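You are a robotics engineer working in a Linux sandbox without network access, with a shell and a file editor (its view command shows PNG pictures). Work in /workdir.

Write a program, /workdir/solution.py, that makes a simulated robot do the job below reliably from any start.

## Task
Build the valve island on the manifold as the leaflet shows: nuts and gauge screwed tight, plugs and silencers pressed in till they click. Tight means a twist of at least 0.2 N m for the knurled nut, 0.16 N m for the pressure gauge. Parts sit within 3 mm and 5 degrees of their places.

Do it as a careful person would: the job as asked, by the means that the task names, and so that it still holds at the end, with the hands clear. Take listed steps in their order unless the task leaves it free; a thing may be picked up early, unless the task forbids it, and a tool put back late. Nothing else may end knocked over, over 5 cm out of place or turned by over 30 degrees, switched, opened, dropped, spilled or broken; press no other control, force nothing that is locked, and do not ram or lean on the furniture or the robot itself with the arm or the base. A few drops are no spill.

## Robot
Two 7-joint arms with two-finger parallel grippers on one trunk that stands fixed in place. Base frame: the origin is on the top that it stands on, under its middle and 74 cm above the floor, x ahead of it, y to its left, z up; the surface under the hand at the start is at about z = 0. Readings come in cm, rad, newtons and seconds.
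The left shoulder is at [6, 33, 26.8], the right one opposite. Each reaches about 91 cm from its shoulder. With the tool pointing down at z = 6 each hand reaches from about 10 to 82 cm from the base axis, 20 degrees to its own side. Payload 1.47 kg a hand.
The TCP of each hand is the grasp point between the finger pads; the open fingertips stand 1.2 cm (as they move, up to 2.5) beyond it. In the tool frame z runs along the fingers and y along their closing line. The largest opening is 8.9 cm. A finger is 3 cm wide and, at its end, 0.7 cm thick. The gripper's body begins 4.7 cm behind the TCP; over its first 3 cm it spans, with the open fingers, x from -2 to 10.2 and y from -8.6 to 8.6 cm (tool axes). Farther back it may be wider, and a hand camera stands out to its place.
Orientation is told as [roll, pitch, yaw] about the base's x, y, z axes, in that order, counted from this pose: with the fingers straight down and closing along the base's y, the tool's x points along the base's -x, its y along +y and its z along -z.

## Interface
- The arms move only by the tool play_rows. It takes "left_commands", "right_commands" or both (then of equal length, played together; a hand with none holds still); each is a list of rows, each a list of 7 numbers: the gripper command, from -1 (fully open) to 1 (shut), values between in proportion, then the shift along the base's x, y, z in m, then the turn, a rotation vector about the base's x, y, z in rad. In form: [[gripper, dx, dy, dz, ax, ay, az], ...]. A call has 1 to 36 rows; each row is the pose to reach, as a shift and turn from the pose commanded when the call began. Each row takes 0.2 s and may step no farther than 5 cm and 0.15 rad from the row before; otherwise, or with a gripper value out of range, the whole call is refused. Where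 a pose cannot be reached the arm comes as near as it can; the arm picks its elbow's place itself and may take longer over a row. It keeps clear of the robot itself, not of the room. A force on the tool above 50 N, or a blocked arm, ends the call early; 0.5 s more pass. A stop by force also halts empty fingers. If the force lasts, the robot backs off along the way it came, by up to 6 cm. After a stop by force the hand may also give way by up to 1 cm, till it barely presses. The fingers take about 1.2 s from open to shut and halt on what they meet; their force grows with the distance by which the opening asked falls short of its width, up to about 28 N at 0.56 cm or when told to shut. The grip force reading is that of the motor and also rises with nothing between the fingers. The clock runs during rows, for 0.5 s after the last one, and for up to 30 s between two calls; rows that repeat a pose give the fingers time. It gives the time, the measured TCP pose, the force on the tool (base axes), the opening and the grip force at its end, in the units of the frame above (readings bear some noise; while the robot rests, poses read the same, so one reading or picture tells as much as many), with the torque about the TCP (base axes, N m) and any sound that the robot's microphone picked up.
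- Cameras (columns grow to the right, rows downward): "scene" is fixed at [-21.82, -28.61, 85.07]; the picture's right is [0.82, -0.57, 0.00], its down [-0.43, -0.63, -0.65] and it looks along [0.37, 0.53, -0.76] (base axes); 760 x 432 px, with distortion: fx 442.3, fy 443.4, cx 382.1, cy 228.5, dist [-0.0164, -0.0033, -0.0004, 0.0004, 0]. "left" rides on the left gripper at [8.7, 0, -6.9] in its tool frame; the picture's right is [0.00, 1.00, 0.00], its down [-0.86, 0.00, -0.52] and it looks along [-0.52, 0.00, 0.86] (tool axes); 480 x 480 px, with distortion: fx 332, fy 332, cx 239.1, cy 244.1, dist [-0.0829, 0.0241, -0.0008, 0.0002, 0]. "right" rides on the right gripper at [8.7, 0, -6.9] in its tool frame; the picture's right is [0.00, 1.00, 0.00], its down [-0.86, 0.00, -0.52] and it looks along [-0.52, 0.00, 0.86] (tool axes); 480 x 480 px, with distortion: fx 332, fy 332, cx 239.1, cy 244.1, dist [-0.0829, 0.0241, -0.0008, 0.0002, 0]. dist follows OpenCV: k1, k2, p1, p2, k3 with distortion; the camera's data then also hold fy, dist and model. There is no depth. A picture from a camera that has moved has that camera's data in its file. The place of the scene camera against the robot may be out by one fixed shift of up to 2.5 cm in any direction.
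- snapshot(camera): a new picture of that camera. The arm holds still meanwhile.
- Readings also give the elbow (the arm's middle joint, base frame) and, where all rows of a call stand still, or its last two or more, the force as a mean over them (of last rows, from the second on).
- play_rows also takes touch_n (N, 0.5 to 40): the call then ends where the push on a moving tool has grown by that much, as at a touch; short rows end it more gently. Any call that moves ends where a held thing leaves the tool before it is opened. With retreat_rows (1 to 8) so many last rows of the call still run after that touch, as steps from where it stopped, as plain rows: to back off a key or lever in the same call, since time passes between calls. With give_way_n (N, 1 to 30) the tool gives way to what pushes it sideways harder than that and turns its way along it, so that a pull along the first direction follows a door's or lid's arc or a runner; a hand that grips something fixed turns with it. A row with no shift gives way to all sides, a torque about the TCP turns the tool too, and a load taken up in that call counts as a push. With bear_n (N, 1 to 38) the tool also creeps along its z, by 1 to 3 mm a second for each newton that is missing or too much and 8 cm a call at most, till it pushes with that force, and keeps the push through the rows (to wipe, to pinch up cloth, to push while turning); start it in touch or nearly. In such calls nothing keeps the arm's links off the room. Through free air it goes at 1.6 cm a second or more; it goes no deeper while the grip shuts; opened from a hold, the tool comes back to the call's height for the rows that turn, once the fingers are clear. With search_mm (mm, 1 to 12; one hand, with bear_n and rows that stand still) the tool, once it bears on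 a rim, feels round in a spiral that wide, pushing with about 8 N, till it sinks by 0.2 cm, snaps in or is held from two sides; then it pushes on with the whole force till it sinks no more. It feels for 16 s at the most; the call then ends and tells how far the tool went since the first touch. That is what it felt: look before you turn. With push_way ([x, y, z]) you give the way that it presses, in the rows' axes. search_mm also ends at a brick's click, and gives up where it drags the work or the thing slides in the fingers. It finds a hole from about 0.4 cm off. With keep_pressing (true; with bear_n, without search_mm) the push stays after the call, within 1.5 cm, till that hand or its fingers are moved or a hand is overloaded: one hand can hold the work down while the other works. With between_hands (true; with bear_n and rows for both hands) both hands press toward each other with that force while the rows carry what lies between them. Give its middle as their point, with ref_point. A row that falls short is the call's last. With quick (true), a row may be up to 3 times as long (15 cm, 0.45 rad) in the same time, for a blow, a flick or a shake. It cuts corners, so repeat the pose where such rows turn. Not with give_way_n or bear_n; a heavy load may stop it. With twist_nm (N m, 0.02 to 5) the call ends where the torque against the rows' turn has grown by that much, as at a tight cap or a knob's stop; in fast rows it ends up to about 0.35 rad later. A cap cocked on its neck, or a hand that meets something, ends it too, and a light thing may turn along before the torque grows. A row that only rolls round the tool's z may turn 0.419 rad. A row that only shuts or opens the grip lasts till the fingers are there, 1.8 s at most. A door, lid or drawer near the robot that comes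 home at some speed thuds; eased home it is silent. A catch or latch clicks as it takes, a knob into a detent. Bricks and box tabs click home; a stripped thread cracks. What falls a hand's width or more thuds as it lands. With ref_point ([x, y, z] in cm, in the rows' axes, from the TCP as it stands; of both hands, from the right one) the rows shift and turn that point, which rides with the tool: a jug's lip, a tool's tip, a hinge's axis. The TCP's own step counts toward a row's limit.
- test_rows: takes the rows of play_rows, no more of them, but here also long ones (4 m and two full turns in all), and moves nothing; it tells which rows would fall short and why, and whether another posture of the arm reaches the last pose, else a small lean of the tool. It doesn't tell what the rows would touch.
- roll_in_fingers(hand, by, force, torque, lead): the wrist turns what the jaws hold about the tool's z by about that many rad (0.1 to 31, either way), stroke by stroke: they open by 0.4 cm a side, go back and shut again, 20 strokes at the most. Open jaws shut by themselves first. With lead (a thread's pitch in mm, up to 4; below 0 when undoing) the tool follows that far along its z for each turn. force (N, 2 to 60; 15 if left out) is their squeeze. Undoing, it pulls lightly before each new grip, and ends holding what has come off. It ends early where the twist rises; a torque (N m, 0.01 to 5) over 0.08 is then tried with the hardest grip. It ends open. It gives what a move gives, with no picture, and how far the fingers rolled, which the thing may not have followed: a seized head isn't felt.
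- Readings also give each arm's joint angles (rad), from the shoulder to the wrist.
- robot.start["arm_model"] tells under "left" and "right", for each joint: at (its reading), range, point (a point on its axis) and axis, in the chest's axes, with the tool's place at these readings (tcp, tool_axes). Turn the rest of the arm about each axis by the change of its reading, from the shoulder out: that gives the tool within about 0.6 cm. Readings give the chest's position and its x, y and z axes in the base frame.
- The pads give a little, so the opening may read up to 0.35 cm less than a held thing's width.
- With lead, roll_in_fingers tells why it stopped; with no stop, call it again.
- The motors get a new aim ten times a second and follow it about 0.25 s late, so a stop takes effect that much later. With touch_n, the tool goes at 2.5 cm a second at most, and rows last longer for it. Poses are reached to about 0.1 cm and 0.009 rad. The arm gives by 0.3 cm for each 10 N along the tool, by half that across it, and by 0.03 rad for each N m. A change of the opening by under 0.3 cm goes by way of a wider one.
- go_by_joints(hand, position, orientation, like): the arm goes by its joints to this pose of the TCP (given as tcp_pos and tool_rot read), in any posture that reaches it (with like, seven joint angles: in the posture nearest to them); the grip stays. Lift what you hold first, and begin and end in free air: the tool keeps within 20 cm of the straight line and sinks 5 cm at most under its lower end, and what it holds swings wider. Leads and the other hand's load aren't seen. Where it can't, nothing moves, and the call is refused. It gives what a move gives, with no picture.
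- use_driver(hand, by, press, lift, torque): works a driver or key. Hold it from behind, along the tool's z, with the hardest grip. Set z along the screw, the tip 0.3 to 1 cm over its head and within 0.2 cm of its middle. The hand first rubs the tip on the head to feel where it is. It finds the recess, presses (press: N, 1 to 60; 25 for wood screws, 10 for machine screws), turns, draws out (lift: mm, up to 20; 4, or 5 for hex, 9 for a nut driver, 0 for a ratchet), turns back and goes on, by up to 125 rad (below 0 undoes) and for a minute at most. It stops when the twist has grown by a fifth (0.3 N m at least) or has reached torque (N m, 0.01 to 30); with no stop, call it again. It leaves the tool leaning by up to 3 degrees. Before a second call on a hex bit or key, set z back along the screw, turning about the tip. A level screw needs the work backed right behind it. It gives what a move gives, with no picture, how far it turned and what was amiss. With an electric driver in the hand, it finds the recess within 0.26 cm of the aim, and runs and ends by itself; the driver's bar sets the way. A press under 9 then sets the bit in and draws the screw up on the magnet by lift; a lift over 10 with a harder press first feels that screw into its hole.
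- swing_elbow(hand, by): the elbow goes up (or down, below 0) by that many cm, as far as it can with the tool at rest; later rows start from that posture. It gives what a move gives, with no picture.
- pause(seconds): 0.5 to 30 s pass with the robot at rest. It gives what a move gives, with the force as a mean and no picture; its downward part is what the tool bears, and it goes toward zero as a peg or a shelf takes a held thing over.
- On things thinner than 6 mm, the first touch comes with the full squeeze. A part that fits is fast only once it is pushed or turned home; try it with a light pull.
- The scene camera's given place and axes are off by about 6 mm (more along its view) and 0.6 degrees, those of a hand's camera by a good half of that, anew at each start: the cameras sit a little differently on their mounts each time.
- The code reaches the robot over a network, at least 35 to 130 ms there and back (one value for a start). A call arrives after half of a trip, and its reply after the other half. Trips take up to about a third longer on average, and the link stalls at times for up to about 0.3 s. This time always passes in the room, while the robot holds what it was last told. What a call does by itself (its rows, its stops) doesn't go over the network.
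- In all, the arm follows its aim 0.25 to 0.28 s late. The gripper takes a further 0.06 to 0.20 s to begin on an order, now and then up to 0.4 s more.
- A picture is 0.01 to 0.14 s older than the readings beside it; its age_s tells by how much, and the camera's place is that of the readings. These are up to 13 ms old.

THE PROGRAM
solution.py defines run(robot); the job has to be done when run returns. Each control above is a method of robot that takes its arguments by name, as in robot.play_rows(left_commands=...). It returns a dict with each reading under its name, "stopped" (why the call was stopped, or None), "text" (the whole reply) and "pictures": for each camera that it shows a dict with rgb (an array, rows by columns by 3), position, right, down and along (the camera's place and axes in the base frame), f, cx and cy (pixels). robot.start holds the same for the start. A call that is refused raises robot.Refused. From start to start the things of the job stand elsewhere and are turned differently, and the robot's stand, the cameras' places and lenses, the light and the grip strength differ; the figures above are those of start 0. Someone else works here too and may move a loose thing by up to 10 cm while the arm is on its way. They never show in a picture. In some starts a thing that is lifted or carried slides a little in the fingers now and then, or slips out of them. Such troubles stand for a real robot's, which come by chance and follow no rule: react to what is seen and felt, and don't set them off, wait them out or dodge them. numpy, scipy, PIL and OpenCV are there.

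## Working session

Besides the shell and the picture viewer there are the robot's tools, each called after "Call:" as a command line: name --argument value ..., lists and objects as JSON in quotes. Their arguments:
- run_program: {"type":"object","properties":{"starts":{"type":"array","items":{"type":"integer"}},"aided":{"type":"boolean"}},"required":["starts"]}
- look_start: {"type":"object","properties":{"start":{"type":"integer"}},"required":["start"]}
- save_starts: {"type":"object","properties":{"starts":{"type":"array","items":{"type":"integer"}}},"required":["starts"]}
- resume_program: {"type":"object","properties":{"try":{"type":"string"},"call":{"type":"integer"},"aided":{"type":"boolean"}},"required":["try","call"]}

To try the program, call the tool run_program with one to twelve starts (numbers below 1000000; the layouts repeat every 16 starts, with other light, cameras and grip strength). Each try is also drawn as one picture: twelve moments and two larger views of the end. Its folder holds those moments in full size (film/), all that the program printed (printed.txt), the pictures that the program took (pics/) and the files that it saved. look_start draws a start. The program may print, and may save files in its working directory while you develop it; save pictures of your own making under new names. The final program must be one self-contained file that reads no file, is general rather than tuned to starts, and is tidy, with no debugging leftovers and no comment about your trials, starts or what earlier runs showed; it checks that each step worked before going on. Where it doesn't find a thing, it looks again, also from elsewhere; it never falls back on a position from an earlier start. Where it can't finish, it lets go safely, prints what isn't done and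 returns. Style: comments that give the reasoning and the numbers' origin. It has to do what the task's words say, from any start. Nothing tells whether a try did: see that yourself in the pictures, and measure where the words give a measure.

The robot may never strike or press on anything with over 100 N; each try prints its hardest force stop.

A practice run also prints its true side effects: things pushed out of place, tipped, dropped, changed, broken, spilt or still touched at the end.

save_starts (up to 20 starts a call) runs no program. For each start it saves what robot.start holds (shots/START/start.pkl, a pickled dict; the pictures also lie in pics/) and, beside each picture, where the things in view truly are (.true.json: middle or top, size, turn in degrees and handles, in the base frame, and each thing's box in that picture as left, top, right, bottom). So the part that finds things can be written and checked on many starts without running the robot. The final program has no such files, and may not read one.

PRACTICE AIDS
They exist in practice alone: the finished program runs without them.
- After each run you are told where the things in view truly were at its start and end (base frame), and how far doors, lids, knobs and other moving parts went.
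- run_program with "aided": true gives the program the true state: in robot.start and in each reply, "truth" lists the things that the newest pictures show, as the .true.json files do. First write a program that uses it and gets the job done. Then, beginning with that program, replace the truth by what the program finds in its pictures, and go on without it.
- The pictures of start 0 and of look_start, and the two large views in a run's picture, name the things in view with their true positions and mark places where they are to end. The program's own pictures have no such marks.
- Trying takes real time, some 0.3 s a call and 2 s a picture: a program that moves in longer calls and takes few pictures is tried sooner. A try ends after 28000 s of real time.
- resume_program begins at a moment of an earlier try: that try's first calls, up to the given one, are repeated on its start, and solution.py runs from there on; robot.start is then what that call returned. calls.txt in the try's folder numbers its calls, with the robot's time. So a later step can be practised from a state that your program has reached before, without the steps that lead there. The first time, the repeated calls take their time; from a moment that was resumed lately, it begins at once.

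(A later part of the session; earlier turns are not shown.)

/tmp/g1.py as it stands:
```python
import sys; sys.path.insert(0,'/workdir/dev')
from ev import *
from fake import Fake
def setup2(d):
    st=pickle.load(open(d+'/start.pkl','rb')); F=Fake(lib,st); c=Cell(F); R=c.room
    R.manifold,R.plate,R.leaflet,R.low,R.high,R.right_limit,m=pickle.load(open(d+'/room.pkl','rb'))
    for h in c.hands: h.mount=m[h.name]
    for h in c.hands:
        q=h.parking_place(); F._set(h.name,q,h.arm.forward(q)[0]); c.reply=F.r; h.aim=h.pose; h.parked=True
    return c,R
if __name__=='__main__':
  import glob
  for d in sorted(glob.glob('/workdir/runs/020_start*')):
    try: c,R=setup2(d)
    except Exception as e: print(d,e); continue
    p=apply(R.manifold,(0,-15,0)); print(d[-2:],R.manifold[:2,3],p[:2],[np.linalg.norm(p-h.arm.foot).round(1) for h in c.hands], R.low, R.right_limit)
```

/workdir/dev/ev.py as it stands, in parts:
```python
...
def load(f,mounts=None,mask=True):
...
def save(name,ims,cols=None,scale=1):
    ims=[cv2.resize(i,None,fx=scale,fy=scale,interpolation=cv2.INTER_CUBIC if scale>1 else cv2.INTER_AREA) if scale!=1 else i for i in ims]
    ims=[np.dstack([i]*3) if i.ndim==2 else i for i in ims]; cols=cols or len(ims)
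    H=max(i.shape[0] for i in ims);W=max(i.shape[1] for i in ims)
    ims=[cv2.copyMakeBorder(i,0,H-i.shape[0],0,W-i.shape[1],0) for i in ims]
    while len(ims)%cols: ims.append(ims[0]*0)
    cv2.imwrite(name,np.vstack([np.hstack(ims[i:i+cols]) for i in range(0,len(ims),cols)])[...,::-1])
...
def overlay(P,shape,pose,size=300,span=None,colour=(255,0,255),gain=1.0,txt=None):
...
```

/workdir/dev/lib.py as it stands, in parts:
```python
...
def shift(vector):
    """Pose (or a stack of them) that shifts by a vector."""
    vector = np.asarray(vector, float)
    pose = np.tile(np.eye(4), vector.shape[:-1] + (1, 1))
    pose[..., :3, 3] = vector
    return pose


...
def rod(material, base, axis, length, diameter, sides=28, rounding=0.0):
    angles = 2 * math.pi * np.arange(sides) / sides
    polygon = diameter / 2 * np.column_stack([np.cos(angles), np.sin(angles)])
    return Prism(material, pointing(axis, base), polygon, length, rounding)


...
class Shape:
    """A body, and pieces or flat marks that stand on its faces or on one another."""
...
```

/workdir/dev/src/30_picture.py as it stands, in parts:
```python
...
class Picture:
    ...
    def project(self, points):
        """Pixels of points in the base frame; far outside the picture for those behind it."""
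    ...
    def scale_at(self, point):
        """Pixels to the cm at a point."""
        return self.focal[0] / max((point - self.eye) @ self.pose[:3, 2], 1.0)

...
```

```bash
cd /workdir; for d in runs/024_*; do echo "$d $(tail -1 $d/printed.txt)"; grep -hE "TROUBLE|refused|detour|shove|SURVEY|SLIP|no view" $d/log.txt | cut -c1-150 | awk '{k=$2 $3 $4 $5 $6; if (c[k]++<3) print}'; done
```

```text
runs/024_start70 done 19 1404.4
  62.3 SURVEY [2, 2, 4, 1, 4, 2, 4]
runs/024_start71 done 19 1361.2
  58.3 SURVEY [2, 2, 4, 1, 4, 2, 4]
1015.2    detour right 4 [-0.63  0.06 -0.29  2.32  0.24  0.98  0.61] [ 2.96  0.72 -0.5   2.78  2.58 -0.89 -0.13]
runs/024_start72 done 19 1451.4
  68.1 SURVEY [2, 2, 4, 1, 4, 2, 4]
 112.5 TROUBLE the fingers shut to 0.0 cm on the blue valve
 475.1    shove coil [11.74 24.27  1.38] right cost 5.9 w0.0 1.5 at [17.18 26.07  3.38] lean 30 open 0.0 q [1.29 0.38 0.   2.03 0.84 0.5  1.62] | 1.5 
 523.1    refused left True [ 2.24 -0.54 -0.36  2.48  2.1  -0.35  0.1 ] [ 1.92 -0.39 -0.24  2.18  1.39  0.31  0.49] t["refused"])
runs/024_start73 done 19 1422.2
  64.4 SURVEY [2, 2, 4, 1, 4, 2, 4]
 348.8    detour right 3 [-0.03 -0.61 -0.73  2.07  0.01  1.69 -0.01] [ 1.7   0.15  0.    2.25 -0.38  0.63 -1.84]
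 369.2 TROUBLE the coil has slipped out of the fingers
 370.2    detour right 3 [ 1.58  0.15  0.12  2.26 -0.41  0.63 -1.81] [ 0.   -0.62 -0.75  2.07  0.    1.69  0.  ]
 591.5    SLIP merit 0.73 [ 0.07 -0.17 -0.14] [-0.01 -0.   -0.  ] TRUTH off [ 0.1  -0.13 -0.13] dyaw -178.5 tilt 0.7/0
 751.7    refused right True [ 0.57 -0.6  -0.36  2.79  2.13 -0.4   1.35] [ 0.67 -0.65 -0.25  2.79  1.4   0.09  1.32] t["refused"])
1274.3    detour right 3 [-0.37 -0.45  0.58  2.76 -2.8  -0.8  -1.02] [ 0.   -0.62 -0.75  2.07  0.    1.69  0.  ]
runs/024_start74 done 3 259.2
  75.2 SURVEY [2, 2, 4, 1, 4, 2, 4]
 231.4    shove blue valve [10.46 24.51  1.7 ] no plan
 231.4 TROUBLE no hand gets at a blue valve
 231.4    shove blue valve [10.46 24.51  1.7 ] no plan
 231.4 TROUBLE no hand gets at a blue valve
 231.4    shove blue valve [10.46 24.51  1.7 ] no plan
 231.4 TROUBLE no hand gets at a blue valve
runs/024_start75 done 19 1316.0
  70.8 SURVEY [2, 2, 4, 1, 4, 2, 4]
 108.2 TROUBLE the fingers shut to 0.0 cm on the blue valve
1068.8    refused right True [ 0.19 -0.47 -0.32  2.78  1.94 -0.3   1.66] [ 0.24 -0.54 -0.22  2.77  1.32  0.24  1.21] t["refused"])
runs/024_start76 done 19 1325.4
  63.0 SURVEY [2, 2, 4, 1, 4, 2, 4]
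runs/024_start78 done 19 1461.0
  73.2 SURVEY [2, 2, 4, 1, 4, 2, 4]
 107.0    refused right True [1.22 0.78 0.03 1.24 0.24 1.21 1.16] [ 1.29  0.83  0.    1.   -0.26  1.25 -1.77] t["refused"])
 339.0 TROUBLE the coil has slipped out of the fingers
 342.0 TROUBLE the right arm can't get there
 893.0    SLIP merit 0.67 [ 0.    0.12 -0.11] [ 0.03 -0.    0.  ] TRUTH off [-0.04  0.18 -0.1 ] dyaw -113.1 tilt 1.3/1
1033.8    SLIP merit 0.53 [ 0.04  0.   -0.49] [ 0.   -0.04 -0.  ] TRUTH off [-0.1   0.06 -0.09] dyaw 0.2 tilt 2.3/3
runs/024_start81 done 19 1348.4
  65.7 SURVEY [2, 2, 4, 1, 4, 2, 4]
1033.1    detour left 3 [-0.03 -0.61 -0.73  2.07  0.01  1.69 -0.02] [ 1.34  0.25  0.    2.08  0.    0.82 -1.38]
1055.2    detour left 3 [ 1.29  0.25  0.05  2.08 -0.01  0.82 -1.38] [ 0.57  0.07  0.    2.32  0.    0.75 -0.21]
runs/024_start82 done 11 2236.2
  68.2 SURVEY [2, 2, 4, 1, 4, 2, 4]
 179.5 TROUBLE the gold valve has slipped out of the fingers
 214.2    SLIP merit 0.72 [ 0.12 -0.   -0.47] [ 0.   -0.03  0.  ] TRUTH off [ 0.15 -0.03 -0.08] dyaw 0.2 tilt 1.7/2
 253.0 TROUBLE the blue valve has slipped out of the fingers
 362.4 TROUBLE the blue valve has slipped out of the fingers
 446.1    SLIP merit 0.65 [0.05 0.   0.07] [-0.    0.02 -0.  ] TRUTH off [ 0.29  0.01 -0.09] dyaw 0.3 tilt 0.9/0
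 475.7 TROUBLE the blue valve has slipped out of the fingers
 783.5 TROUBLE the coil has slipped out of the fingers
 916.2 TROUBLE the fingers shut to 0.0 cm on the coil
 979.2    refused left True [ 1.1  -0.18 -0.34  2.37  2.19 -0.29  1.47] [ 1.19  0.1  -0.24  1.99  1.43  0.22  1.45] t["refused"])
1473.2 TROUBLE the nut has slipped out of the fingers
1517.8 TROUBLE no loose nut is to be seen
1545.5 TROUBLE no loose nut is to be seen
1572.9 TROUBLE no loose nut is to be seen
1625.4 TROUBLE the nut is not between the fingers as it should be
1647.7 TROUBLE the nut is not between the fingers as it should be
1717.5 TROUBLE the nut is not between the fingers as it should be
2073.6 TROUBLE the nut of station 4 turns without getting tight
2087.7 TROUBLE the top of the nut of station 4 was -0.0 cm off its height
2232.1 TROUBLE the nut of station 4 turns without getting tight
```

```bash
cd /workdir && awk '$1>1445 && $1<1960' runs/024_start82/log.txt | grep -vE "picture|go dq|rows[0-9]+  " | cut -c1-230 | awk '!/twist_nm/' | head -90
```

```text
1452.0    twists [ 0.04  0.2   0.31  0.24  0.29  0.25  0.2   0.18  0.16  0.18  0.2   0.12  0.06  0.03  0.02 -0.07  0.13  0.31  0.35] most 0.33 turned 37.29
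1455.8    SEATED nut of station 3 support 0.88 [ 0.06 -0.08 -0.09] [-0.02 -0.01 -0.  ] TRUTH off [-0.03  0.   -0.  ] dyaw -25.8 tilt 0.0/0
1455.8 SEAT nut of station 4
1455.8    plan nut [ 28.26 -49.61   2.8 ] tilt 0 sharp 18 direct right cost 2.1 w2.5 0.6 at [ 28.26 -49.61   5.43] lean 0 open 3.7 q [-0.64 -0.56  0.    2.83 -0.    0.87 -1.03] | 0.5 at [ 28.39 -29.4   12.03] lean 0 open 3.3 q [ 0
1459.3    seen True sharp 17 TRUTH off [-0.06  0.01  0.  ] dyaw -0.4 tilt 0.0/0
1459.3    plan nut [ 28.24 -49.69   2.8 ] tilt 0 sharp 17 direct right cost 1.8 w2.5 0.5 at [ 28.24 -49.69   5.3 ] lean 0 open 3.7 q [-0.64 -0.55  0.    2.83 -0.    0.86 -0.99] | 0.6 at [ 28.39 -29.4   11.9 ] lean 0 open 3.3 q [ 0
1464.6      r rows14 {'touch_n': 6} [28.29, -49.63, 6.54] err [0.05 0.06 0.04] F [-0.4, 0.7, 0.1] Tz 0.02 op 3.66 0.10 q3,7 -0.03 -0.98  
1466.2      r rows5 {'touch_n': 6} [28.18, -49.62, 5.28] err [-0.06  0.07 -0.02] F [-0.2, -0.4, -0.1] Tz 0.01 op 3.66 0.00 q3,7 -0.04 -0.98  
1470.8    gripped nut support 0.68 [-0.02  0.07  0.01] [ 0.  0. -0.] TRUTH off [-0.05 -0.01 -0.  ] dyaw 22.2 tilt 0.2/0
1473.2 TROUBLE the nut has slipped out of the fingers
1517.8 TROUBLE no loose nut is to be seen
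1545.5 TROUBLE no loose nut is to be seen
1572.9 TROUBLE no loose nut is to be seen
1592.6    new nut [ 16.35 -56.58   0.8 ] 0.  ] yaw 0.7 tilt 0.0 [0.97 1.   0.8 ] 6.49
1592.6    plan nut [ 16.35 -56.58   0.8 ] tilt 0 sharp 6 direct right cost 1.6 w2.5 0.7 at [ 16.35 -56.58   3.05] lean 0 open 3.7 q [-1.16 -0.59  0.    2.93 -0.    0.8  -0.78] | 0.7 at [ 28.39 -29.4   11.65] lean 0 open 3.3 q [ 0.
1597.9    seen True sharp 7 TRUTH off [0.11 0.01 0.  ] dyaw -37.9 tilt 180.0/180
1604.1    plan nut [ 15.9  -56.61   0.8 ] tilt 180 sharp 13 RESTAGE right cost 32.7 w2.5 0.7 at [ 15.9  -56.61   3.05] lean 0 open 3.7 q [-1.17 -0.6   0.    2.93 -0.    0.81 -1.23] | 0.7 at [28.   12.    3.05] lean 0 open 3.3 q [ 
1609.5    seen True sharp 13 TRUTH off [0.   0.09 0.  ] dyaw -39.0 tilt 180.0/180
1609.5    plan nut [ 15.9  -56.61   0.8 ] tilt 180 sharp 13 RESTAGE right cost 32.5 w2.5 0.5 at [ 15.9  -56.61   3.05] lean 0 open 3.7 q [-1.17 -0.6   0.    2.93 -0.    0.81 -1.23] | 0.8 at [28.   12.    3.05] lean 0 open 3.3 q [ 
1615.3      r rows14 {'touch_n': 6} [16.03, -56.74, 4.31] err [ 0.13 -0.13  0.06] F [0.3, -0.5, 0.2] Tz 0.04 op 3.68 0.10 q3,7 -0.06 -1.20  
1616.8      r rows4 {'touch_n': 6} [15.89, -56.59, 3.07] err [-0.01  0.02  0.02] F [0.6, 0.0, -0.2] Tz 0.00 op 3.68 0.10 q3,7 -0.06 -1.20  
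1618.3    gripped nut support 0.29 [ 0.05 -0.03  0.02] [0. 0. 0.] TRUTH off [ 0.   -0.02 -0.  ] dyaw -38.9 tilt 179.8/180
1625.4 TROUBLE the nut is not between the fingers as it should be
1625.4    plan nut [ 15.98 -56.86   0.8 ] tilt 0 sharp 10 direct right cost 1.6 w2.5 0.6 at [ 15.98 -56.86   3.05] lean 0 open 3.7 q [-1.17 -0.58  0.    2.92 -0.    0.8  -0.77] | 0.9 at [ 28.39 -29.4   11.65] lean 0 open 3.3 q [ 0
1629.0    seen True sharp 10 
1629.0    plan nut [ 15.98 -56.86   0.8 ] tilt 0 sharp 10 direct right cost 1.5 w2.5 0.4 at [ 15.98 -56.86   3.05] lean 0 open 3.7 q [-1.17 -0.58  0.    2.92 -0.    0.8  -0.77] | 0.9 at [ 28.39 -29.4   11.65] lean 0 open 3.3 q [ 0
1634.5      r rows14 {'touch_n': 6} [16.05, -56.89, 4.22] err [ 0.07 -0.03 -0.03] F [1.0, 0.1, -0.6] Tz 0.02 op 3.68 0.00 q3,7 -0.04 -0.74  
1636.1      r rows5 {'touch_n': 6} [16.01, -56.93, 3.1] err [ 0.03 -0.07  0.05] F [0.7, 0.0, 0.3] Tz 0.01 op 3.68 0.10 q3,7 -0.04 -0.74  
1639.7    gripped nut support 0.17 [-0.02 -0.01 -0.02] [ 0. -0. -0.] TRUTH off [ 0.17 -0.06 -0.  ] dyaw 112.9 tilt 0.2/180
1647.7 TROUBLE the nut is not between the fingers as it should be
1647.7    plan nut [ 15.82 -56.76   0.8 ] tilt 180 sharp 9 RESTAGE right cost 32.8 w2.5 0.8 at [ 15.82 -56.76   3.05] lean 0 open 3.7 q [-1.18 -0.59  0.    2.93 -0.    0.81 -0.77] | 0.7 at [28.   12.    3.05] lean 0 open 3.3 q [ 1
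1656.0    plan nut [ 15.89 -56.72   0.8 ] tilt 180 sharp 11 RESTAGE right cost 32.6 w2.5 0.6 at [ 15.89 -56.72   3.05] lean 0 open 3.7 q [-1.18 -0.59  0.    2.93 -0.    0.81 -1.12] | 0.8 at [28.   12.    3.05] lean 0 open 3.3 q [ 
1659.8    seen True sharp 11 TRUTH off [-0.01 -0.02  0.  ] dyaw -47.1 tilt 180.0/180
1659.8    plan nut [ 15.89 -56.72   0.8 ] tilt 180 sharp 11 RESTAGE right cost 32.5 w2.5 0.5 at [ 15.89 -56.72   3.05] lean 0 open 3.7 q [-1.18 -0.59  0.    2.93 -0.    0.81 -1.12] | 0.8 at [28.   12.    3.05] lean 0 open 3.3 q [ 
1665.5      r rows14 {'touch_n': 6} [15.95, -56.85, 4.32] err [ 0.06 -0.13  0.07] F [0.0, -0.3, -0.4] Tz 0.01 op 3.73 0.10 q3,7 -0.05 -1.10  
1666.9      r rows4 {'touch_n': 6} [15.98, -56.79, 3.07] err [ 0.09 -0.07  0.02] F [0.5, -0.2, -0.8] Tz 0.01 op 3.73 0.10 q3,7 -0.05 -1.10  
1669.4    gripped nut support 0.21 [0.04 0.02 0.02] [-0. -0.  0.] TRUTH off [-0.01 -0.03 -0.  ] dyaw -47.0 tilt 179.9/180
1671.8    plan nut [ 15.89 -56.72   0.8 ] tilt 180 sharp 11 RESTAGE right cost 30.7 w2.5 0.7 at [28.03 11.97  3.06] lean 0 open 3.3 q [ 1.12  0.25  0.    2.08 -0.    0.81 -1.24]
1681.3      r rows14 {'touch_n': 6} [27.88, 12.01, 4.34] err [-0.15  0.04  0.08] F [0.6, 0.5, -0.2] Tz 0.00 op 2.55 23.10 q3,7 0.06 -1.21  
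1684.5      r rows17 {'touch_n': 2.5} [28.04, 11.98, 3.05] err [0.01 0.01 0.  ] F [0.1, -0.7, 0.9] Tz 0.03 op 2.55 22.90 q3,7 0.06 -1.21 stopped in row 13 (right hand): the force on the tool changed by as much as was asked; the co
1688.2    plan nut [28.01 12.01  0.8 ] tilt 180 sharp 5 RESTAGE right cost 39.5 w2.5 0.2 at [28.01 12.01  3.05] lean 0 open 3.7 q [ 1.12  0.25  0.    2.08  0.    0.81 -1.24] | 0.1 at [28.   12.    3.05] lean 0 open 3.3 q [ 1.12  0
1695.3    plan nut [28.07 12.    0.8 ] tilt 180 sharp 20 RESTAGE left cost 39.6 w2.5 0.2 at [28.07 12.    3.05] lean 0 open 3.7 q [ 0.76 -0.38  0.    2.78 -0.    0.74 -1.62] | 0.2 at [28.   12.    3.05] lean 0 open 3.3 q [ 0.76 -0
1700.0    seen True sharp 11 TRUTH off [ 0.04 -0.03  0.  ] dyaw 168.4 tilt 180.0/180
1700.0    plan nut [28.04 11.97  0.8 ] tilt 180 sharp 11 RESTAGE left cost 39.5 w2.5 0.1 at [28.04 11.97  3.05] lean 0 open 3.7 q [ 0.76 -0.38  0.    2.78 -0.    0.74 -1.57] | 0.1 at [28.   12.    3.05] lean 0 open 3.3 q [ 0.76 -0
1705.4      l rows14 {'touch_n': 6} [28.07, 11.99, 4.14] err [ 0.03  0.02 -0.11] F [-0.1, -0.5, -0.3] Tz -0.01 op 3.68 0.10 q3,7 0.01 -1.58  
1706.8      l rows4 {'touch_n': 6} [27.98, 12.08, 3.02] err [-0.06  0.11 -0.03] F [0.4, -0.5, 0.6] Tz -0.01 op 3.68 0.10 q3,7 0.01 -1.58  
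1711.3    gripped nut support 0.30 [ 0.02 -0.02  0.03] [ 0.  0. -0.] TRUTH off [-0.02  0.03  0.  ] dyaw 33.4 tilt 179.9/180
1717.5 TROUBLE the nut is not between the fingers as it should be
1717.5    plan nut [28.03 11.99  0.8 ] tilt 180 sharp 10 RESTAGE left cost 39.8 w2.5 0.3 at [28.03 11.99  3.05] lean 0 open 3.7 q [ 0.76 -0.38  0.    2.78 -0.    0.74 -1.56] | 0.3 at [28.   12.    3.05] lean 0 open 3.3 q [ 0.76 -0
1721.5    seen True sharp 11 TRUTH off [-0.  0.  0.] dyaw 168.8 tilt 180.0/180
1721.5    plan nut [28.1 11.9  0.8] tilt 180 sharp 11 RESTAGE left cost 39.5 w2.5 0.1 at [28.1  11.9   3.05] lean 0 open 3.7 q [ 0.76 -0.38  0.    2.78 -0.    0.74 -1.56] | 0.1 at [28.   12.    3.05] lean 0 open 3.3 q [ 0.76 -0.38
1727.0      l rows14 {'touch_n': 6} [28.1, 11.8, 4.17] err [ 0.   -0.1  -0.08] F [-0.4, -0.4, 0.2] Tz -0.01 op 3.74 0.10 q3,7 0.01 -1.56  
1728.5      l rows4 {'touch_n': 6} [28.07, 11.88, 3.05] err [-0.03 -0.02 -0.  ] F [0.0, 0.0, 0.2] Tz -0.03 op 3.74 0.00 q3,7 0.01 -1.56  
1730.1    gripped nut support 0.34 [ 0.01 -0.03  0.03] [-0.  0. -0.] TRUTH off [-0.01  0.01  0.  ] dyaw -147.5 tilt 179.8/180
1737.2 TROUBLE the nut is not between the fingers as it should be
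1737.2    plan nut [28.27 11.8   0.8 ] tilt 0 sharp 11 direct left cost 1.3 w2.5 0.2 at [28.27 11.8   3.05] lean 0 open 3.7 q [ 0.76 -0.37  0.    2.77 -0.    0.74  0.4 ] | 0.9 at [ 28.39 -29.4   11.65] lean 0 open 3.3 q [ 1.23  0.
1739.3    seen True sharp 10 TRUTH off [0.04 0.04 0.  ] dyaw 167.5 tilt 180.0/180
1739.3    plan nut [28.14 11.94  0.8 ] tilt 180 sharp 10 RESTAGE left cost 39.5 w2.5 0.1 at [28.14 11.94  3.05] lean 0 open 3.7 q [ 0.76 -0.38  0.    2.78 -0.    0.74  0.39] | 0.1 at [28.   12.    3.05] lean 0 open 3.3 q [ 0.76 -0
1744.9      l rows14 {'touch_n': 6} [28.2, 11.97, 4.19] err [ 0.06  0.03 -0.06] F [-0.4, 1.1, 0.0] Tz 0.02 op 3.73 0.00 q3,7 -0.01 0.39  
1746.4      l rows4 {'touch_n': 6} [28.19, 11.92, 3.01] err [ 0.05 -0.02 -0.04] F [0.0, 0.3, -0.4] Tz 0.03 op 3.73 0.00 q3,7 -0.01 0.39  
1748.0    gripped nut support 0.24 [-0.01 -0.01 -0.01] [-0.  0. -0.] TRUTH off [ 0.04  0.05 -0.  ] dyaw -33.8 tilt 179.8/180
1750.6    plan nut [28.14 11.94  0.8 ] tilt 180 sharp 10 RESTAGE left cost 38.2 w2.5 0.2 at [28.06 11.98  3.01] lean 0 open 3.3 q [ 0.76 -0.38  0.    2.78  0.    0.74  0.37]
1754.7      l rows15 {'touch_n': 6} [28.04, 11.86, 4.15] err [-0.02 -0.12 -0.06] F [0.6, -0.2, 0.3] Tz 0.00 op 2.52 22.90 q3,7 0.01 0.37  
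1757.7      l rows17 {'touch_n': 2.5} [28.0, 11.98, 2.98] err [-0.06  0.    0.  ] F [-0.2, 0.0, 0.3] Tz 0.01 op 2.52 23.20 q3,7 0.01 0.36 stopped in row 12 (left hand): the force on the tool changed by as much as was asked; the co
1761.2    plan nut [27.94 12.    0.8 ] tilt 180 sharp 5 RESTAGE left cost 47.5 w2.5 0.1 at [27.94 12.    3.05] lean 0 open 3.7 q [ 0.76 -0.38  0.    2.78  0.    0.74  0.37] | 0.1 at [28.   12.    3.05] lean 0 open 3.3 q [ 0.76 -0.
1765.8    plan nut [27.9 11.9  0.8] tilt 180 sharp 13 RESTAGE left cost 47.7 w2.5 0.2 at [27.9  11.9   3.05] lean 0 open 3.7 q [ 0.77 -0.38  0.    2.78 -0.    0.74  1.6 ] | 0.2 at [28.   12.    3.05] lean 0 open 3.3 q [ 0.76 -0.38
1770.5    seen True sharp 10 TRUTH off [0.01 0.03 0.  ] dyaw 170.7 tilt 180.0/180
1770.5    plan nut [27.91 12.03  0.8 ] tilt 180 sharp 10 RESTAGE left cost 47.5 w2.5 0.1 at [27.91 12.03  3.05] lean 0 open 3.7 q [ 0.76 -0.38  0.    2.78 -0.    0.74  1.58] | 0.1 at [28.   12.    3.05] lean 0 open 3.3 q [ 0.76 -0
1776.2      l rows14 {'touch_n': 6} [27.88, 12.06, 4.23] err [-0.03  0.03 -0.02] F [-0.1, -0.4, -0.4] Tz -0.04 op 3.76 0.10 q3,7 0.04 1.57  
1777.7      l rows4 {'touch_n': 6} [27.84, 12.07, 2.97] err [-0.07  0.04 -0.08] F [-0.6, -0.5, 0.3] Tz -0.01 op 3.76 0.00 q3,7 0.04 1.57  
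1782.4    gripped nut support 0.24 [-0.03  0.   -0.01] [-0.  0. -0.] TRUTH off [-0.01  0.05  0.  ] dyaw -145.3 tilt 179.9/180
1790.6 TROUBLE the nut is not between the fingers as it should be
1790.6    plan nut [27.79 11.89  0.8 ] tilt 0 sharp 11 direct left cost 1.3 w2.5 0.2 at [27.79 11.89  3.05] lean 0 open 3.7 q [ 0.77 -0.38  0.    2.78 -0.    0.74 -1.23] | 0.9 at [ 28.39 -29.4   11.65] lean 0 open 3.3 q [ 1.23  0.
1792.5    seen True sharp 10 TRUTH off [-0.07 -0.18  0.  ] dyaw -14.6 tilt 0.0/180
1792.5    plan nut [27.83 11.82  0.8 ] tilt 0 sharp 10 direct left cost 1.2 w2.5 0.1 at [27.83 11.82  3.05] lean 0 open 3.7 q [ 0.77 -0.38  0.    2.78 -0.    0.74 -1.24] | 0.9 at [ 28.39 -29.4   11.65] lean 0 open 3.3 q [ 1.23  0.
1797.5      l rows14 {'touch_n': 6} [27.89, 11.83, 4.23] err [ 0.06  0.01 -0.02] F [0.6, 1.3, 0.9] Tz -0.01 op 3.66 0.10 q3,7 0.02 -1.24  
1799.2      l rows5 {'touch_n': 6} [27.91, 11.92, 3.02] err [ 0.08  0.1  -0.03] F [-0.1, -0.1, -0.4] Tz -0.02 op 3.66 0.10 q3,7 0.01 -1.24  
1801.8    gripped nut support 0.36 [ 0.01 -0.03  0.05] [0.   0.01 0.  ] TRUTH off [-0.11 -0.21 -0.  ] dyaw -126.4 tilt 0.1/180
1808.4 TROUBLE the nut is not between the fingers as it should be
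1808.4    plan nut [27.93 12.    0.8 ] tilt 180 sharp 10 RESTAGE left cost 47.8 w2.5 0.3 at [27.93 12.    3.05] lean 0 open 3.7 q [ 0.76 -0.38  0.    2.78 -0.    0.74 -1.58] | 0.3 at [28.   12.    3.05] lean 0 open 3.3 q [ 0.76 -0
1812.6    seen True sharp 11 TRUTH off [-0.01 -0.04  0.  ] dyaw 168.5 tilt 180.0/180
1812.6    plan nut [27.99 11.96  0.8 ] tilt 180 sharp 11 RESTAGE left cost 47.5 w2.5 0.1 at [27.99 11.96  3.05] lean 0 open 3.7 q [ 0.76 -0.38  0.    2.78 -0.    0.74 -1.6 ] | 0.1 at [28.   12.    3.05] lean 0 open 3.3 q [ 0.76 -0
1818.2      l rows14 {'touch_n': 6} [28.02, 11.88, 4.29] err [ 0.03 -0.08  0.04] F [0.1, -0.3, 0.2] Tz 0.01 op 3.71 0.00 q3,7 0.02 -1.60  
1819.7      l rows4 {'touch_n': 6} [28.05, 11.89, 3.03] err [ 0.06 -0.07 -0.02] F [-0.7, -0.3, 0.4] Tz -0.03 op 3.65 0.00 q3,7 0.02 -1.60  
1822.3    gripped nut support 0.34 [0.01 0.03 0.02] [-0.  0. -0.] TRUTH off [-0.02 -0.03  0.  ] dyaw -147.6 tilt 179.9/180
1824.8    plan nut [27.99 11.96  0.8 ] tilt 180 sharp 11 RESTAGE left cost 46.2 w2.5 0.2 at [27.98 11.98  3.02] lean 0 open 3.3 q [ 0.76 -0.38  0.    2.78  0.    0.74 -1.6 ]
1828.8      l rows15 {'touch_n': 6} [27.99, 11.94, 4.19] err [ 0.01 -0.04 -0.03] F [0.2, -0.1, 0.1] Tz 0.03 op 2.52 23.20 q3,7 0.02 -1.61  
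1831.8      l rows17 {'touch_n': 2.5} [27.86, 12.0, 3.02] err [-0.12  0.02  0.  ] F [-1.0, 0.2, 0.5] Tz 0.02 op 2.52 22.50 q3,7 0.02 -1.61 stopped in row 12 (left hand): the force on the tool changed by as much as was asked; the c
1835.3    plan nut [27.88 12.03  0.8 ] tilt 180 sharp 5 RESTAGE left cost 55.5 w2.5 0.1 at [27.88 12.02  3.05] lean 0 open 3.7 q [ 0.76 -0.38  0.    2.78  0.    0.74 -1.6 ] | 0.1 at [28.   12.    3.05] lean 0 open 3.3 q [ 0.76 -0.
1840.2    plan nut [27.92 12.07  0.8 ] tilt 180 sharp 17 RESTAGE left cost 55.7 w2.5 0.2 at [27.92 12.07  3.05] lean 0 open 3.7 q [ 0.76 -0.38  0.    2.78  0.    0.74  0.67] | 0.2 at [28.   12.    3.05] lean 0 open 3.3 q [ 0.76 -0
```

```bash
cd /workdir && grep -n -iE "50 N|too high|above 50|force stop|overload" runs/024_start78/log.txt runs/024_start78/calls.txt | head; grep -hE " [lr] (rows|go)" runs/024_start78/log.txt | grep -E "stopped" | grep -vE "as much as was asked|twist" | cut -c1-330
```

```text
runs/024_start78/log.txt:402: 451.2      l rows2 {'bear_n': 10, 'search_mm': 4, 'push_way': [0, 0, -1]} [31.98, 15.58, 8.85] err [0. 0. 0.] F [-1.6, 0.7, 2.2] Tz -0.02 op 2.80 27.40 q3,7 0.27 -1.38 stopped in row 2 (left hand): the force on the tool passed its limit at 50 N (the readings are from after the  ['the left tool went since the first touch: [0.11, 0.08, -4.5]', 'stops so far: 1, the hardest at 50 N']
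runs/024_start78/log.txt:404: 452.1      l rows1 {'touch_n': 10} [31.99, 15.58, 8.85] err [ 0.01  0.   -0.05] F [-1.0, 0.7, -0.8] Tz 0.01 op 2.80 28.00 q3,7 0.28 -1.38  ['stops so far: 1, the hardest at 50 N']
runs/024_start78/log.txt:406: 453.3      l rows2  [31.99, 15.58, 8.84] err [ 0.01  0.   -0.06] F [0.1, 0.4, -0.3] Tz -0.02 op 3.57 0.00 q3,7 0.28 -1.38  ['stops so far: 1, the hardest at 50 N']
runs/024_start78/log.txt:407: 454.8      l rows4  [31.89, 15.31, 14.14] err [-0.09 -0.27 -0.04] F [-0.4, -0.6, 0.0] Tz -0.01 op 3.57 0.00 q3,7 0.06 -1.76  ['stops so far: 1, the hardest at 50 N']
runs/024_start78/log.txt:408: 455.8      l rows2  [29.86, 15.36, 17.61] err [ 0.05 -0.24 -0.04] F [-0.4, -0.2, 0.9] Tz -0.01 op 3.57 0.20 q3,7 0.00 -1.90  ['stops so far: 1, the hardest at 50 N']
runs/024_start78/log.txt:410: 457.7      l rows2  [29.86, 15.36, 17.58] err [ 0.05 -0.24 -0.07] F [0.5, -1.0, -0.2] Tz 0.00 op 0.02 23.00 q3,7 0.00 -1.90  ['stops so far: 1, the hardest at 50 N']
runs/024_start78/log.txt:411: 459.2      l go dq 0.01 [29.5, 15.59, 16.04] err [-0.02 -0.01  0.03] F [0.7, 0.2, 0.4] Tz -0.01 op 0.02 22.80 q3,7 0.01 -1.51  ['stops so far: 1, the hardest at 50 N']
runs/024_start78/log.txt:412: 461.3      l rows7 {'touch_n': 6} [29.4, 15.66, 12.65] err [-0.12  0.06 -0.06] F [-0.4, -0.7, -1.2] Tz -0.01 op 0.02 22.40 q3,7 0.00 -1.52  ['stops so far: 1, the hardest at 50 N']
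runs/024_start78/log.txt:413: 462.3      l rows2  [29.55, 15.59, 12.64] err [-0.05  0.03 -0.11] F [-0.4, 0.7, 0.4] Tz -0.01 op 0.02 22.50 q3,7 0.00 -1.52  ['stops so far: 1, the hardest at 50 N']
runs/024_start78/log.txt:414: 466.6      l rows20 {'touch_n': 20} [29.6, 15.64, 11.03] err [ 0.05  0.06 -0.  ] F [0.1, -1.2, 0.5] Tz -0.01 op 0.02 22.20 q3,7 0.00 -1.52 stopped in row 18 (left hand): the force on the tool changed by as much as was asked; the commanded pose now l ['stops so far: 1, the hardest at 50 N']
 184.5      l rows2 {'bear_n': 10, 'search_mm': 4, 'push_way': [0, 0, -1]} [30.96, 26.82, 6.01] err [0. 0. 0.] F [0.8, 0.8, -0.2] Tz -0.03 op 2.60 28.00 q3,7 0.01 0.23 stopped in row 2 (left hand): it sank and bears again, or is held from two sides; the commanded pose is now th ['the left tool went since the first touch: [-0.11,
 340.0      l go dq 0.22 [44.45, 72.14, 11.33] err [0. 0. 0.] F [1.2, -1.1, 0.9] Tz -0.01 op 0.01 22.70 q3,7 -0.01 -1.03 stopped (left hand): the held thing left the tool; the commanded pose is now the measured one 
 375.7      l rows2 {'bear_n': 10, 'search_mm': 4, 'push_way': [0, 0, -1]} [32.11, 26.8, 9.01] err [0. 0. 0.] F [-0.5, 0.0, -0.2] Tz 0.01 op 2.80 27.70 q3,7 0.01 0.22 stopped in row 2 (left hand): it sank and bears again, or is held from two sides; the commanded pose is now th ['the left tool went since the first touch: [-0.05, 
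 451.2      l rows2 {'bear_n': 10, 'search_mm': 4, 'push_way': [0, 0, -1]} [31.98, 15.58, 8.85] err [0. 0. 0.] F [-1.6, 0.7, 2.2] Tz -0.02 op 2.80 27.40 q3,7 0.27 -1.38 stopped in row 2 (left hand): the force on the tool passed its limit at 50 N (the readings are from after the  ['the left tool went since the first touch: [0.11,
 907.1      l rows2 {'bear_n': 10, 'search_mm': 4, 'push_way': [0, 0, -1]} [33.37, 15.8, 12.65] err [0. 0. 0.] F [0.5, 0.8, 0.1] Tz 0.02 op 2.43 28.20 q3,7 -0.02 -1.05 stopped in row 2 (left hand): it sank and bears again, or is held from two sides; the commanded pose is now th ['the left tool went since the first touch: [0.05, 
1043.9      l rows2 {'bear_n': 16, 'search_mm': 4, 'push_way': [0, 0, -1]} [29.18, 32.37, 12.03] err [0. 0. 0.] F [-0.2, 1.3, -0.3] Tz -0.01 op 2.20 27.90 q3,7 0.00 0.03 stopped in row 2 (left hand): it sank and bears again, or is held from two sides; the commanded pose is now th ['the left tool went since the first touch: [-0.0
1085.4      r rows2 {'bear_n': 16, 'search_mm': 4, 'push_way': [0, 0, -1]} [28.74, 26.85, 11.58] err [0. 0. 0.] F [-1.3, 0.2, 0.2] Tz 0.00 op 2.21 28.00 q3,7 0.00 1.22 stopped in row 2 (right hand): it sank and bears again, or is held from two sides; the commanded pose is now t ['the right tool went since the first touch: [-0.03
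1119.8      r rows2 {'bear_n': 16, 'search_mm': 4, 'push_way': [0, 0, -1]} [28.2, 21.07, 11.66] err [0. 0. 0.] F [0.8, -0.2, 0.4] Tz 0.01 op 3.52 28.20 q3,7 0.04 -0.37 stopped in row 2 (right hand): it sank and bears again, or is held from two sides; the commanded pose is now t ['the right tool went since the first touch: [-0.07
1211.6      l rows2 {'bear_n': 16, 'search_mm': 4, 'push_way': [0, 0, -1]} [28.18, 17.42, 11.62] err [0. 0. 0.] F [-0.2, -0.7, 1.7] Tz 0.01 op 3.50 28.10 q3,7 0.04 1.25 stopped in row 2 (left hand): it sank and bears again, or is held from two sides; the commanded pose is now th ['the left tool went since the first touch: [-0.06
1247.9      l rows2 {'bear_n': 10, 'search_mm': 4, 'push_way': [0, 0, -1]} [33.61, 38.88, 5.62] err [0. 0. 0.] F [-0.2, -0.2, -0.4] Tz 0.02 op 1.58 27.90 q3,7 0.02 1.36 stopped in row 2 (left hand): it sank and bears again, or is held from two sides; the commanded pose is now th ['the left tool went since the first touch: [0.0, 
1318.0      l rows2 {'bear_n': 10, 'search_mm': 4, 'push_way': [0, 0, -1]} [31.0, 9.01, 6.55] err [0. 0. 0.] F [0.0, -0.2, 0.2] Tz 0.00 op 4.16 26.70 q3,7 0.01 -0.01 stopped in row 2 (left hand): it sank and bears again, or is held from two sides; the commanded pose is now th ['the left tool went since the first touch: [-0.09, 0
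```

```bash
cd /workdir && awk '$1>1880' runs/024_start82/log.txt | grep -vE "go dq|twist_nm|rows(1[0-9]|2)  " | cut -c1-200 | head -24; sed -n 396,403p runs/024_start78/log.txt | cut -c1-250; export OMP_NUM_THREADS=1 OPENBLAS_NUM_THREADS=1; cat /tmp/g5.py; grep -n "picture" runs/024_start82/log.txt | awk '$2>1470 && $2<1725 {printf "%s:%s:%s ",$2,$4,$6}'
```

```text
Refused: it found no way there; nothing moved
1883.4    picture 166 left look
1883.4 TROUBLE the nut is not between the fingers as it should be
1883.4    plan nut [27.78 11.89  0.8 ] tilt 0 sharp 11 direct left cost 1.3 w2.5 0.2 at [27.78 11.89  3.05] lean 0 open 3.7 q [ 0.77 -0.38  0.    2.78 -0.    0.74 -1.59] | 0.9 at [ 28.39 -29.4   11.65
1885.4    picture 167 left hover
1885.4    seen True sharp 11 
1885.4    plan nut [27.78 11.89  0.8 ] tilt 0 sharp 11 direct left cost 1.2 w2.5 0.1 at [27.78 11.89  3.05] lean 0 open 3.7 q [ 0.77 -0.38  0.    2.78 -0.    0.74 -1.59] | 0.9 at [ 28.39 -29.4   11.65
1887.1      l rows1  [27.78, 11.88, 11.23] err [-0.   -0.01 -0.02] F [-0.2, -0.6, -0.3] Tz 0.01 op 3.76 0.00 q3,7 0.01 -1.59  
1890.5      l rows14 {'touch_n': 6} [27.76, 11.9, 4.2] err [-0.02  0.01 -0.05] F [-0.3, 0.2, -1.1] Tz 0.01 op 3.76 0.00 q3,7 0.01 -1.59  
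1892.2      l rows5 {'touch_n': 6} [27.74, 11.8, 3.13] err [-0.04 -0.09  0.08] F [-0.8, -0.5, -0.5] Tz -0.02 op 3.76 0.10 q3,7 0.01 -1.59  
1896.7    picture 168 left grip
1896.7    gripped nut support 0.35 [0.03 0.   0.02] [-0.  0.  0.] TRUTH off [-0.16 -0.17 -0.  ] dyaw -149.6 tilt 0.3/180
1899.1      l rows3  [27.86, 12.06, 11.18] err [ 0.08  0.17 -0.07] F [0.0, 0.8, 0.1] Tz 0.03 op 2.52 22.60 q3,7 0.01 -1.60  
1899.1    plan nut [27.78 11.89  0.8 ] tilt 0 sharp 11 direct left cost 1.0 w2.5 1.0 at [ 28.43 -29.38  11.6 ] lean 0 open 3.3 q [ 1.23  0.74  0.    1.12 -0.    1.28 -1.52]
1902.1    picture 169 left hold
1902.1    hold nut support 0.34 TRUTH off [-0.24 -0.14  0.03] dyaw -149.3 tilt 0.2/179
1906.3      l rows9 {'touch_n': 6} [28.56, -29.38, 13.33] err [ 0.13  0.   -0.02] F [0.2, 0.4, 1.1] Tz 0.03 op 2.52 23.10 q3,7 0.07 -1.49  
1910.7      l rows11 {'touch_n': 4} [28.52, -29.44, 12.85] err [ 0.1  -0.06  0.  ] F [0.0, 0.1, 1.1] Tz 0.01 op 2.44 22.60 q3,7 0.07 -1.49 stopped in row 8 (left hand): the force on the tool changed b
1910.7       height 1.25 
1919.9      l rows2 {'bear_n': 10, 'search_mm': 4, 'push_way': [0, 0, -1]} [28.26, -29.49, 11.91] err [0. 0. 0.] F [0.2, -0.3, 1.2] Tz 0.03 op 2.42 23.10 q3,7 0.08 -1.48 stopped in row 2 (left hand): 
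1919.9       height 0.31 
1925.5    upright left cost 2.33 span 16 [ 1.23  0.75  0.    1.15 -0.    1.25  1.43]
1934.6      l rows10 {'touch_n': 6} [28.46, -29.47, 11.5] err [ 0.07 -0.07 -0.05] F [0.2, 0.4, 0.8] Tz 0.00 op 3.33 0.00 q3,7 0.00 1.42  
2072.7      l rows3  [28.26, -29.36, 15.11] err [-0.08 -0.04  0.06] F [0.1, 0.1, -0.3] Tz 0.04 op 3.41 0.10 q3,7 0.61 -1.45  
 437.8    hold coil support 0.69 TRUTH off [ 0.04 -0.   -0.03] dyaw -0.1 tilt 0.2/0
 440.5      l rows9 {'touch_n': 6} [31.76, 15.68, 13.91] err [-0.05  0.07 -0.02] F [-0.5, 0.1, -0.6] Tz -0.01 op 2.80 27.60 q3,7 -0.00 -1.83  
 441.5      l rows2  [31.77, 15.67, 13.9] err [-0.07  0.12 -0.05] F [0.1, 0.2, -1.3] Tz -0.03 op 2.80 27.80 q3,7 0.01 -1.82  
 442.6      l rows2  [31.83, 15.62, 13.95] err [-0.04  0.11 -0.02] F [-0.2, -0.2, -0.1] Tz -0.01 op 2.80 27.90 q3,7 0.01 -1.82  
 444.7      l rows15 {'touch_n': 4} [31.86, 15.49, 13.34] err [-0.01 -0.02  0.  ] F [-1.3, 0.2, 0.1] Tz 0.00 op 2.80 27.80 q3,7 0.02 -1.80 stopped in row 7 (left hand): the force on the tool changed by as much as was asked; the commanded pose now li 
 444.7       height 3.96 
 451.2      l rows2 {'bear_n': 10, 'search_mm': 4, 'push_way': [0, 0, -1]} [31.98, 15.58, 8.85] err [0. 0. 0.] F [-1.6, 0.7, 2.2] Tz -0.02 op 2.80 27.40 q3,7 0.27 -1.38 stopped in row 2 (left hand): the force on the tool passed its limit at 50 N (the
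 451.2       height -0.55 
import sys; sys.path.insert(0,'/tmp')
from g1 import *
# chain simulation for a part in any rest, from a given place to a given seat
def chain(c,R,J,p,seat,verbose=True):
    out=[]
    for step in range(5):
        t=time.time(); plan,direct=J.plan(c.hands,p,seat)
        if plan is NO_PLAN: out.append('NO PLAN'); break
        a,b=plan.accesses
        out.append('%s %.1f w%.1f lean %.0f>%.0f to %s t%.0f (%.0fs)'%(plan.hand.name[0],plan.cost,plan.faces.width,math.degrees(lean_of(a.way[0])),math.degrees(lean_of(b.way[0])),'SEAT' if direct else b.place[:2,3],math.degrees(tilt_of(b.place)),time.time()-t))
        if direct: break
        p.pose=b.place; p.moves+=1
    return ' | '.join(out)
if __name__=='__main__':
  c,R=setup2('/workdir/runs/020_start'+sys.argv[1])
  J=Job(c); n=int(sys.argv[2])
  for s in J.seats[:n]: p=Part(s.kind,s.pose,20); p.fitted=True; s.part=p; s.done=True; R.parts.append(p)
  seat=J.seats[n]; K=seat.kind; at=np.array([float(sys.argv[3]),float(sys.argv[4]),0])
  for ri in range(1,len(K.rests)):
    for yaw in (0,2):
        T=turn(Z,yaw)@K.rests[ri]; T=moved(T,(at-apply(T,K.shape.middle))*(1,1,0)); p=Part(K,T,17); R.parts.append(p)
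        print(K.name,ri,yaw,chain(c,R,J,p,seat),flush=True); R.parts.remove(p)
```

```bash
cd /workdir && export OMP_NUM_THREADS=1 OPENBLAS_NUM_THREADS=1; grep "picture" runs/024_start82/log.txt | awk '$1>1470 && $1<1725 {printf "%s:%s:%s ",$1,$3,$5}'; cat > /tmp/k7.py <<'EOF'
import sys,re; sys.path.insert(0,'/workdir/dev')
from ev import *
d='/workdir/runs/024_start82'; ims=[]
for f in sorted(glob.glob(d+'/p1[0-4]*.pkl')):
    P=load(f,mask=False)
    if not 1470<P.d['time']<1715: continue
    t=[t for t in P.truth if 'nut' in t['name'] and t['centre'][2]<4]
    pos=t[0]['centre'] if t else (16,-56.7,0.8) if P.d['time']<1670 else (28,12,.8)
    if np.abs(P.project(pos)-240).max()>235: continue
    s=P.scale_at(np.array(pos)); ims.append(overlay(P,Shape(rod('hole',(0,0,0),Z,0,0.01)),shift(pos),200,max(3*s,30),txt=os.path.basename(f)[1:-4]+(' t%d'%t[0]['tilt'] if t else '')))
save('/tmp/a.png',ims,7)
EOF
rm -f /tmp/a.png; python /tmp/k7.py
```

```text
1470.8:103:grip 1482.5:104:look 1491.1:105:look 1494.4:106:look 1497.3:107:over 1500.4:108:over 1504.1:109:over 1509.7:110:over 1512.6:111:over 1517.8:112:over 1519.2:113:over 1523.6:114:over 1528.9:115:over 1536.2:116:over 1540.3:117:over 1545.5:118:over 1548.2:119:over 1553.9:120:over 1559.6:121:over 1565.6:122:over 1569.4:123:over 1572.9:124:over 1576.2:125:over 1579.0:126:over 1583.8:127:over 1588.4:128:over 1592.6:129:over 1597.9:130:hover 1600.8:131:look 1604.1:132:look 1609.5:133:hover 1618.3:134:grip 1625.4:135:look 1629.0:136:hover 1639.7:137:grip 1647.7:138:look 1656.0:139:look 1659.8:140:hover 1669.4:141:grip 1695.3:142:look 1700.0:143:hover 1711.3:144:grip 1717.5:145:look 1721.5:146:hover 
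```

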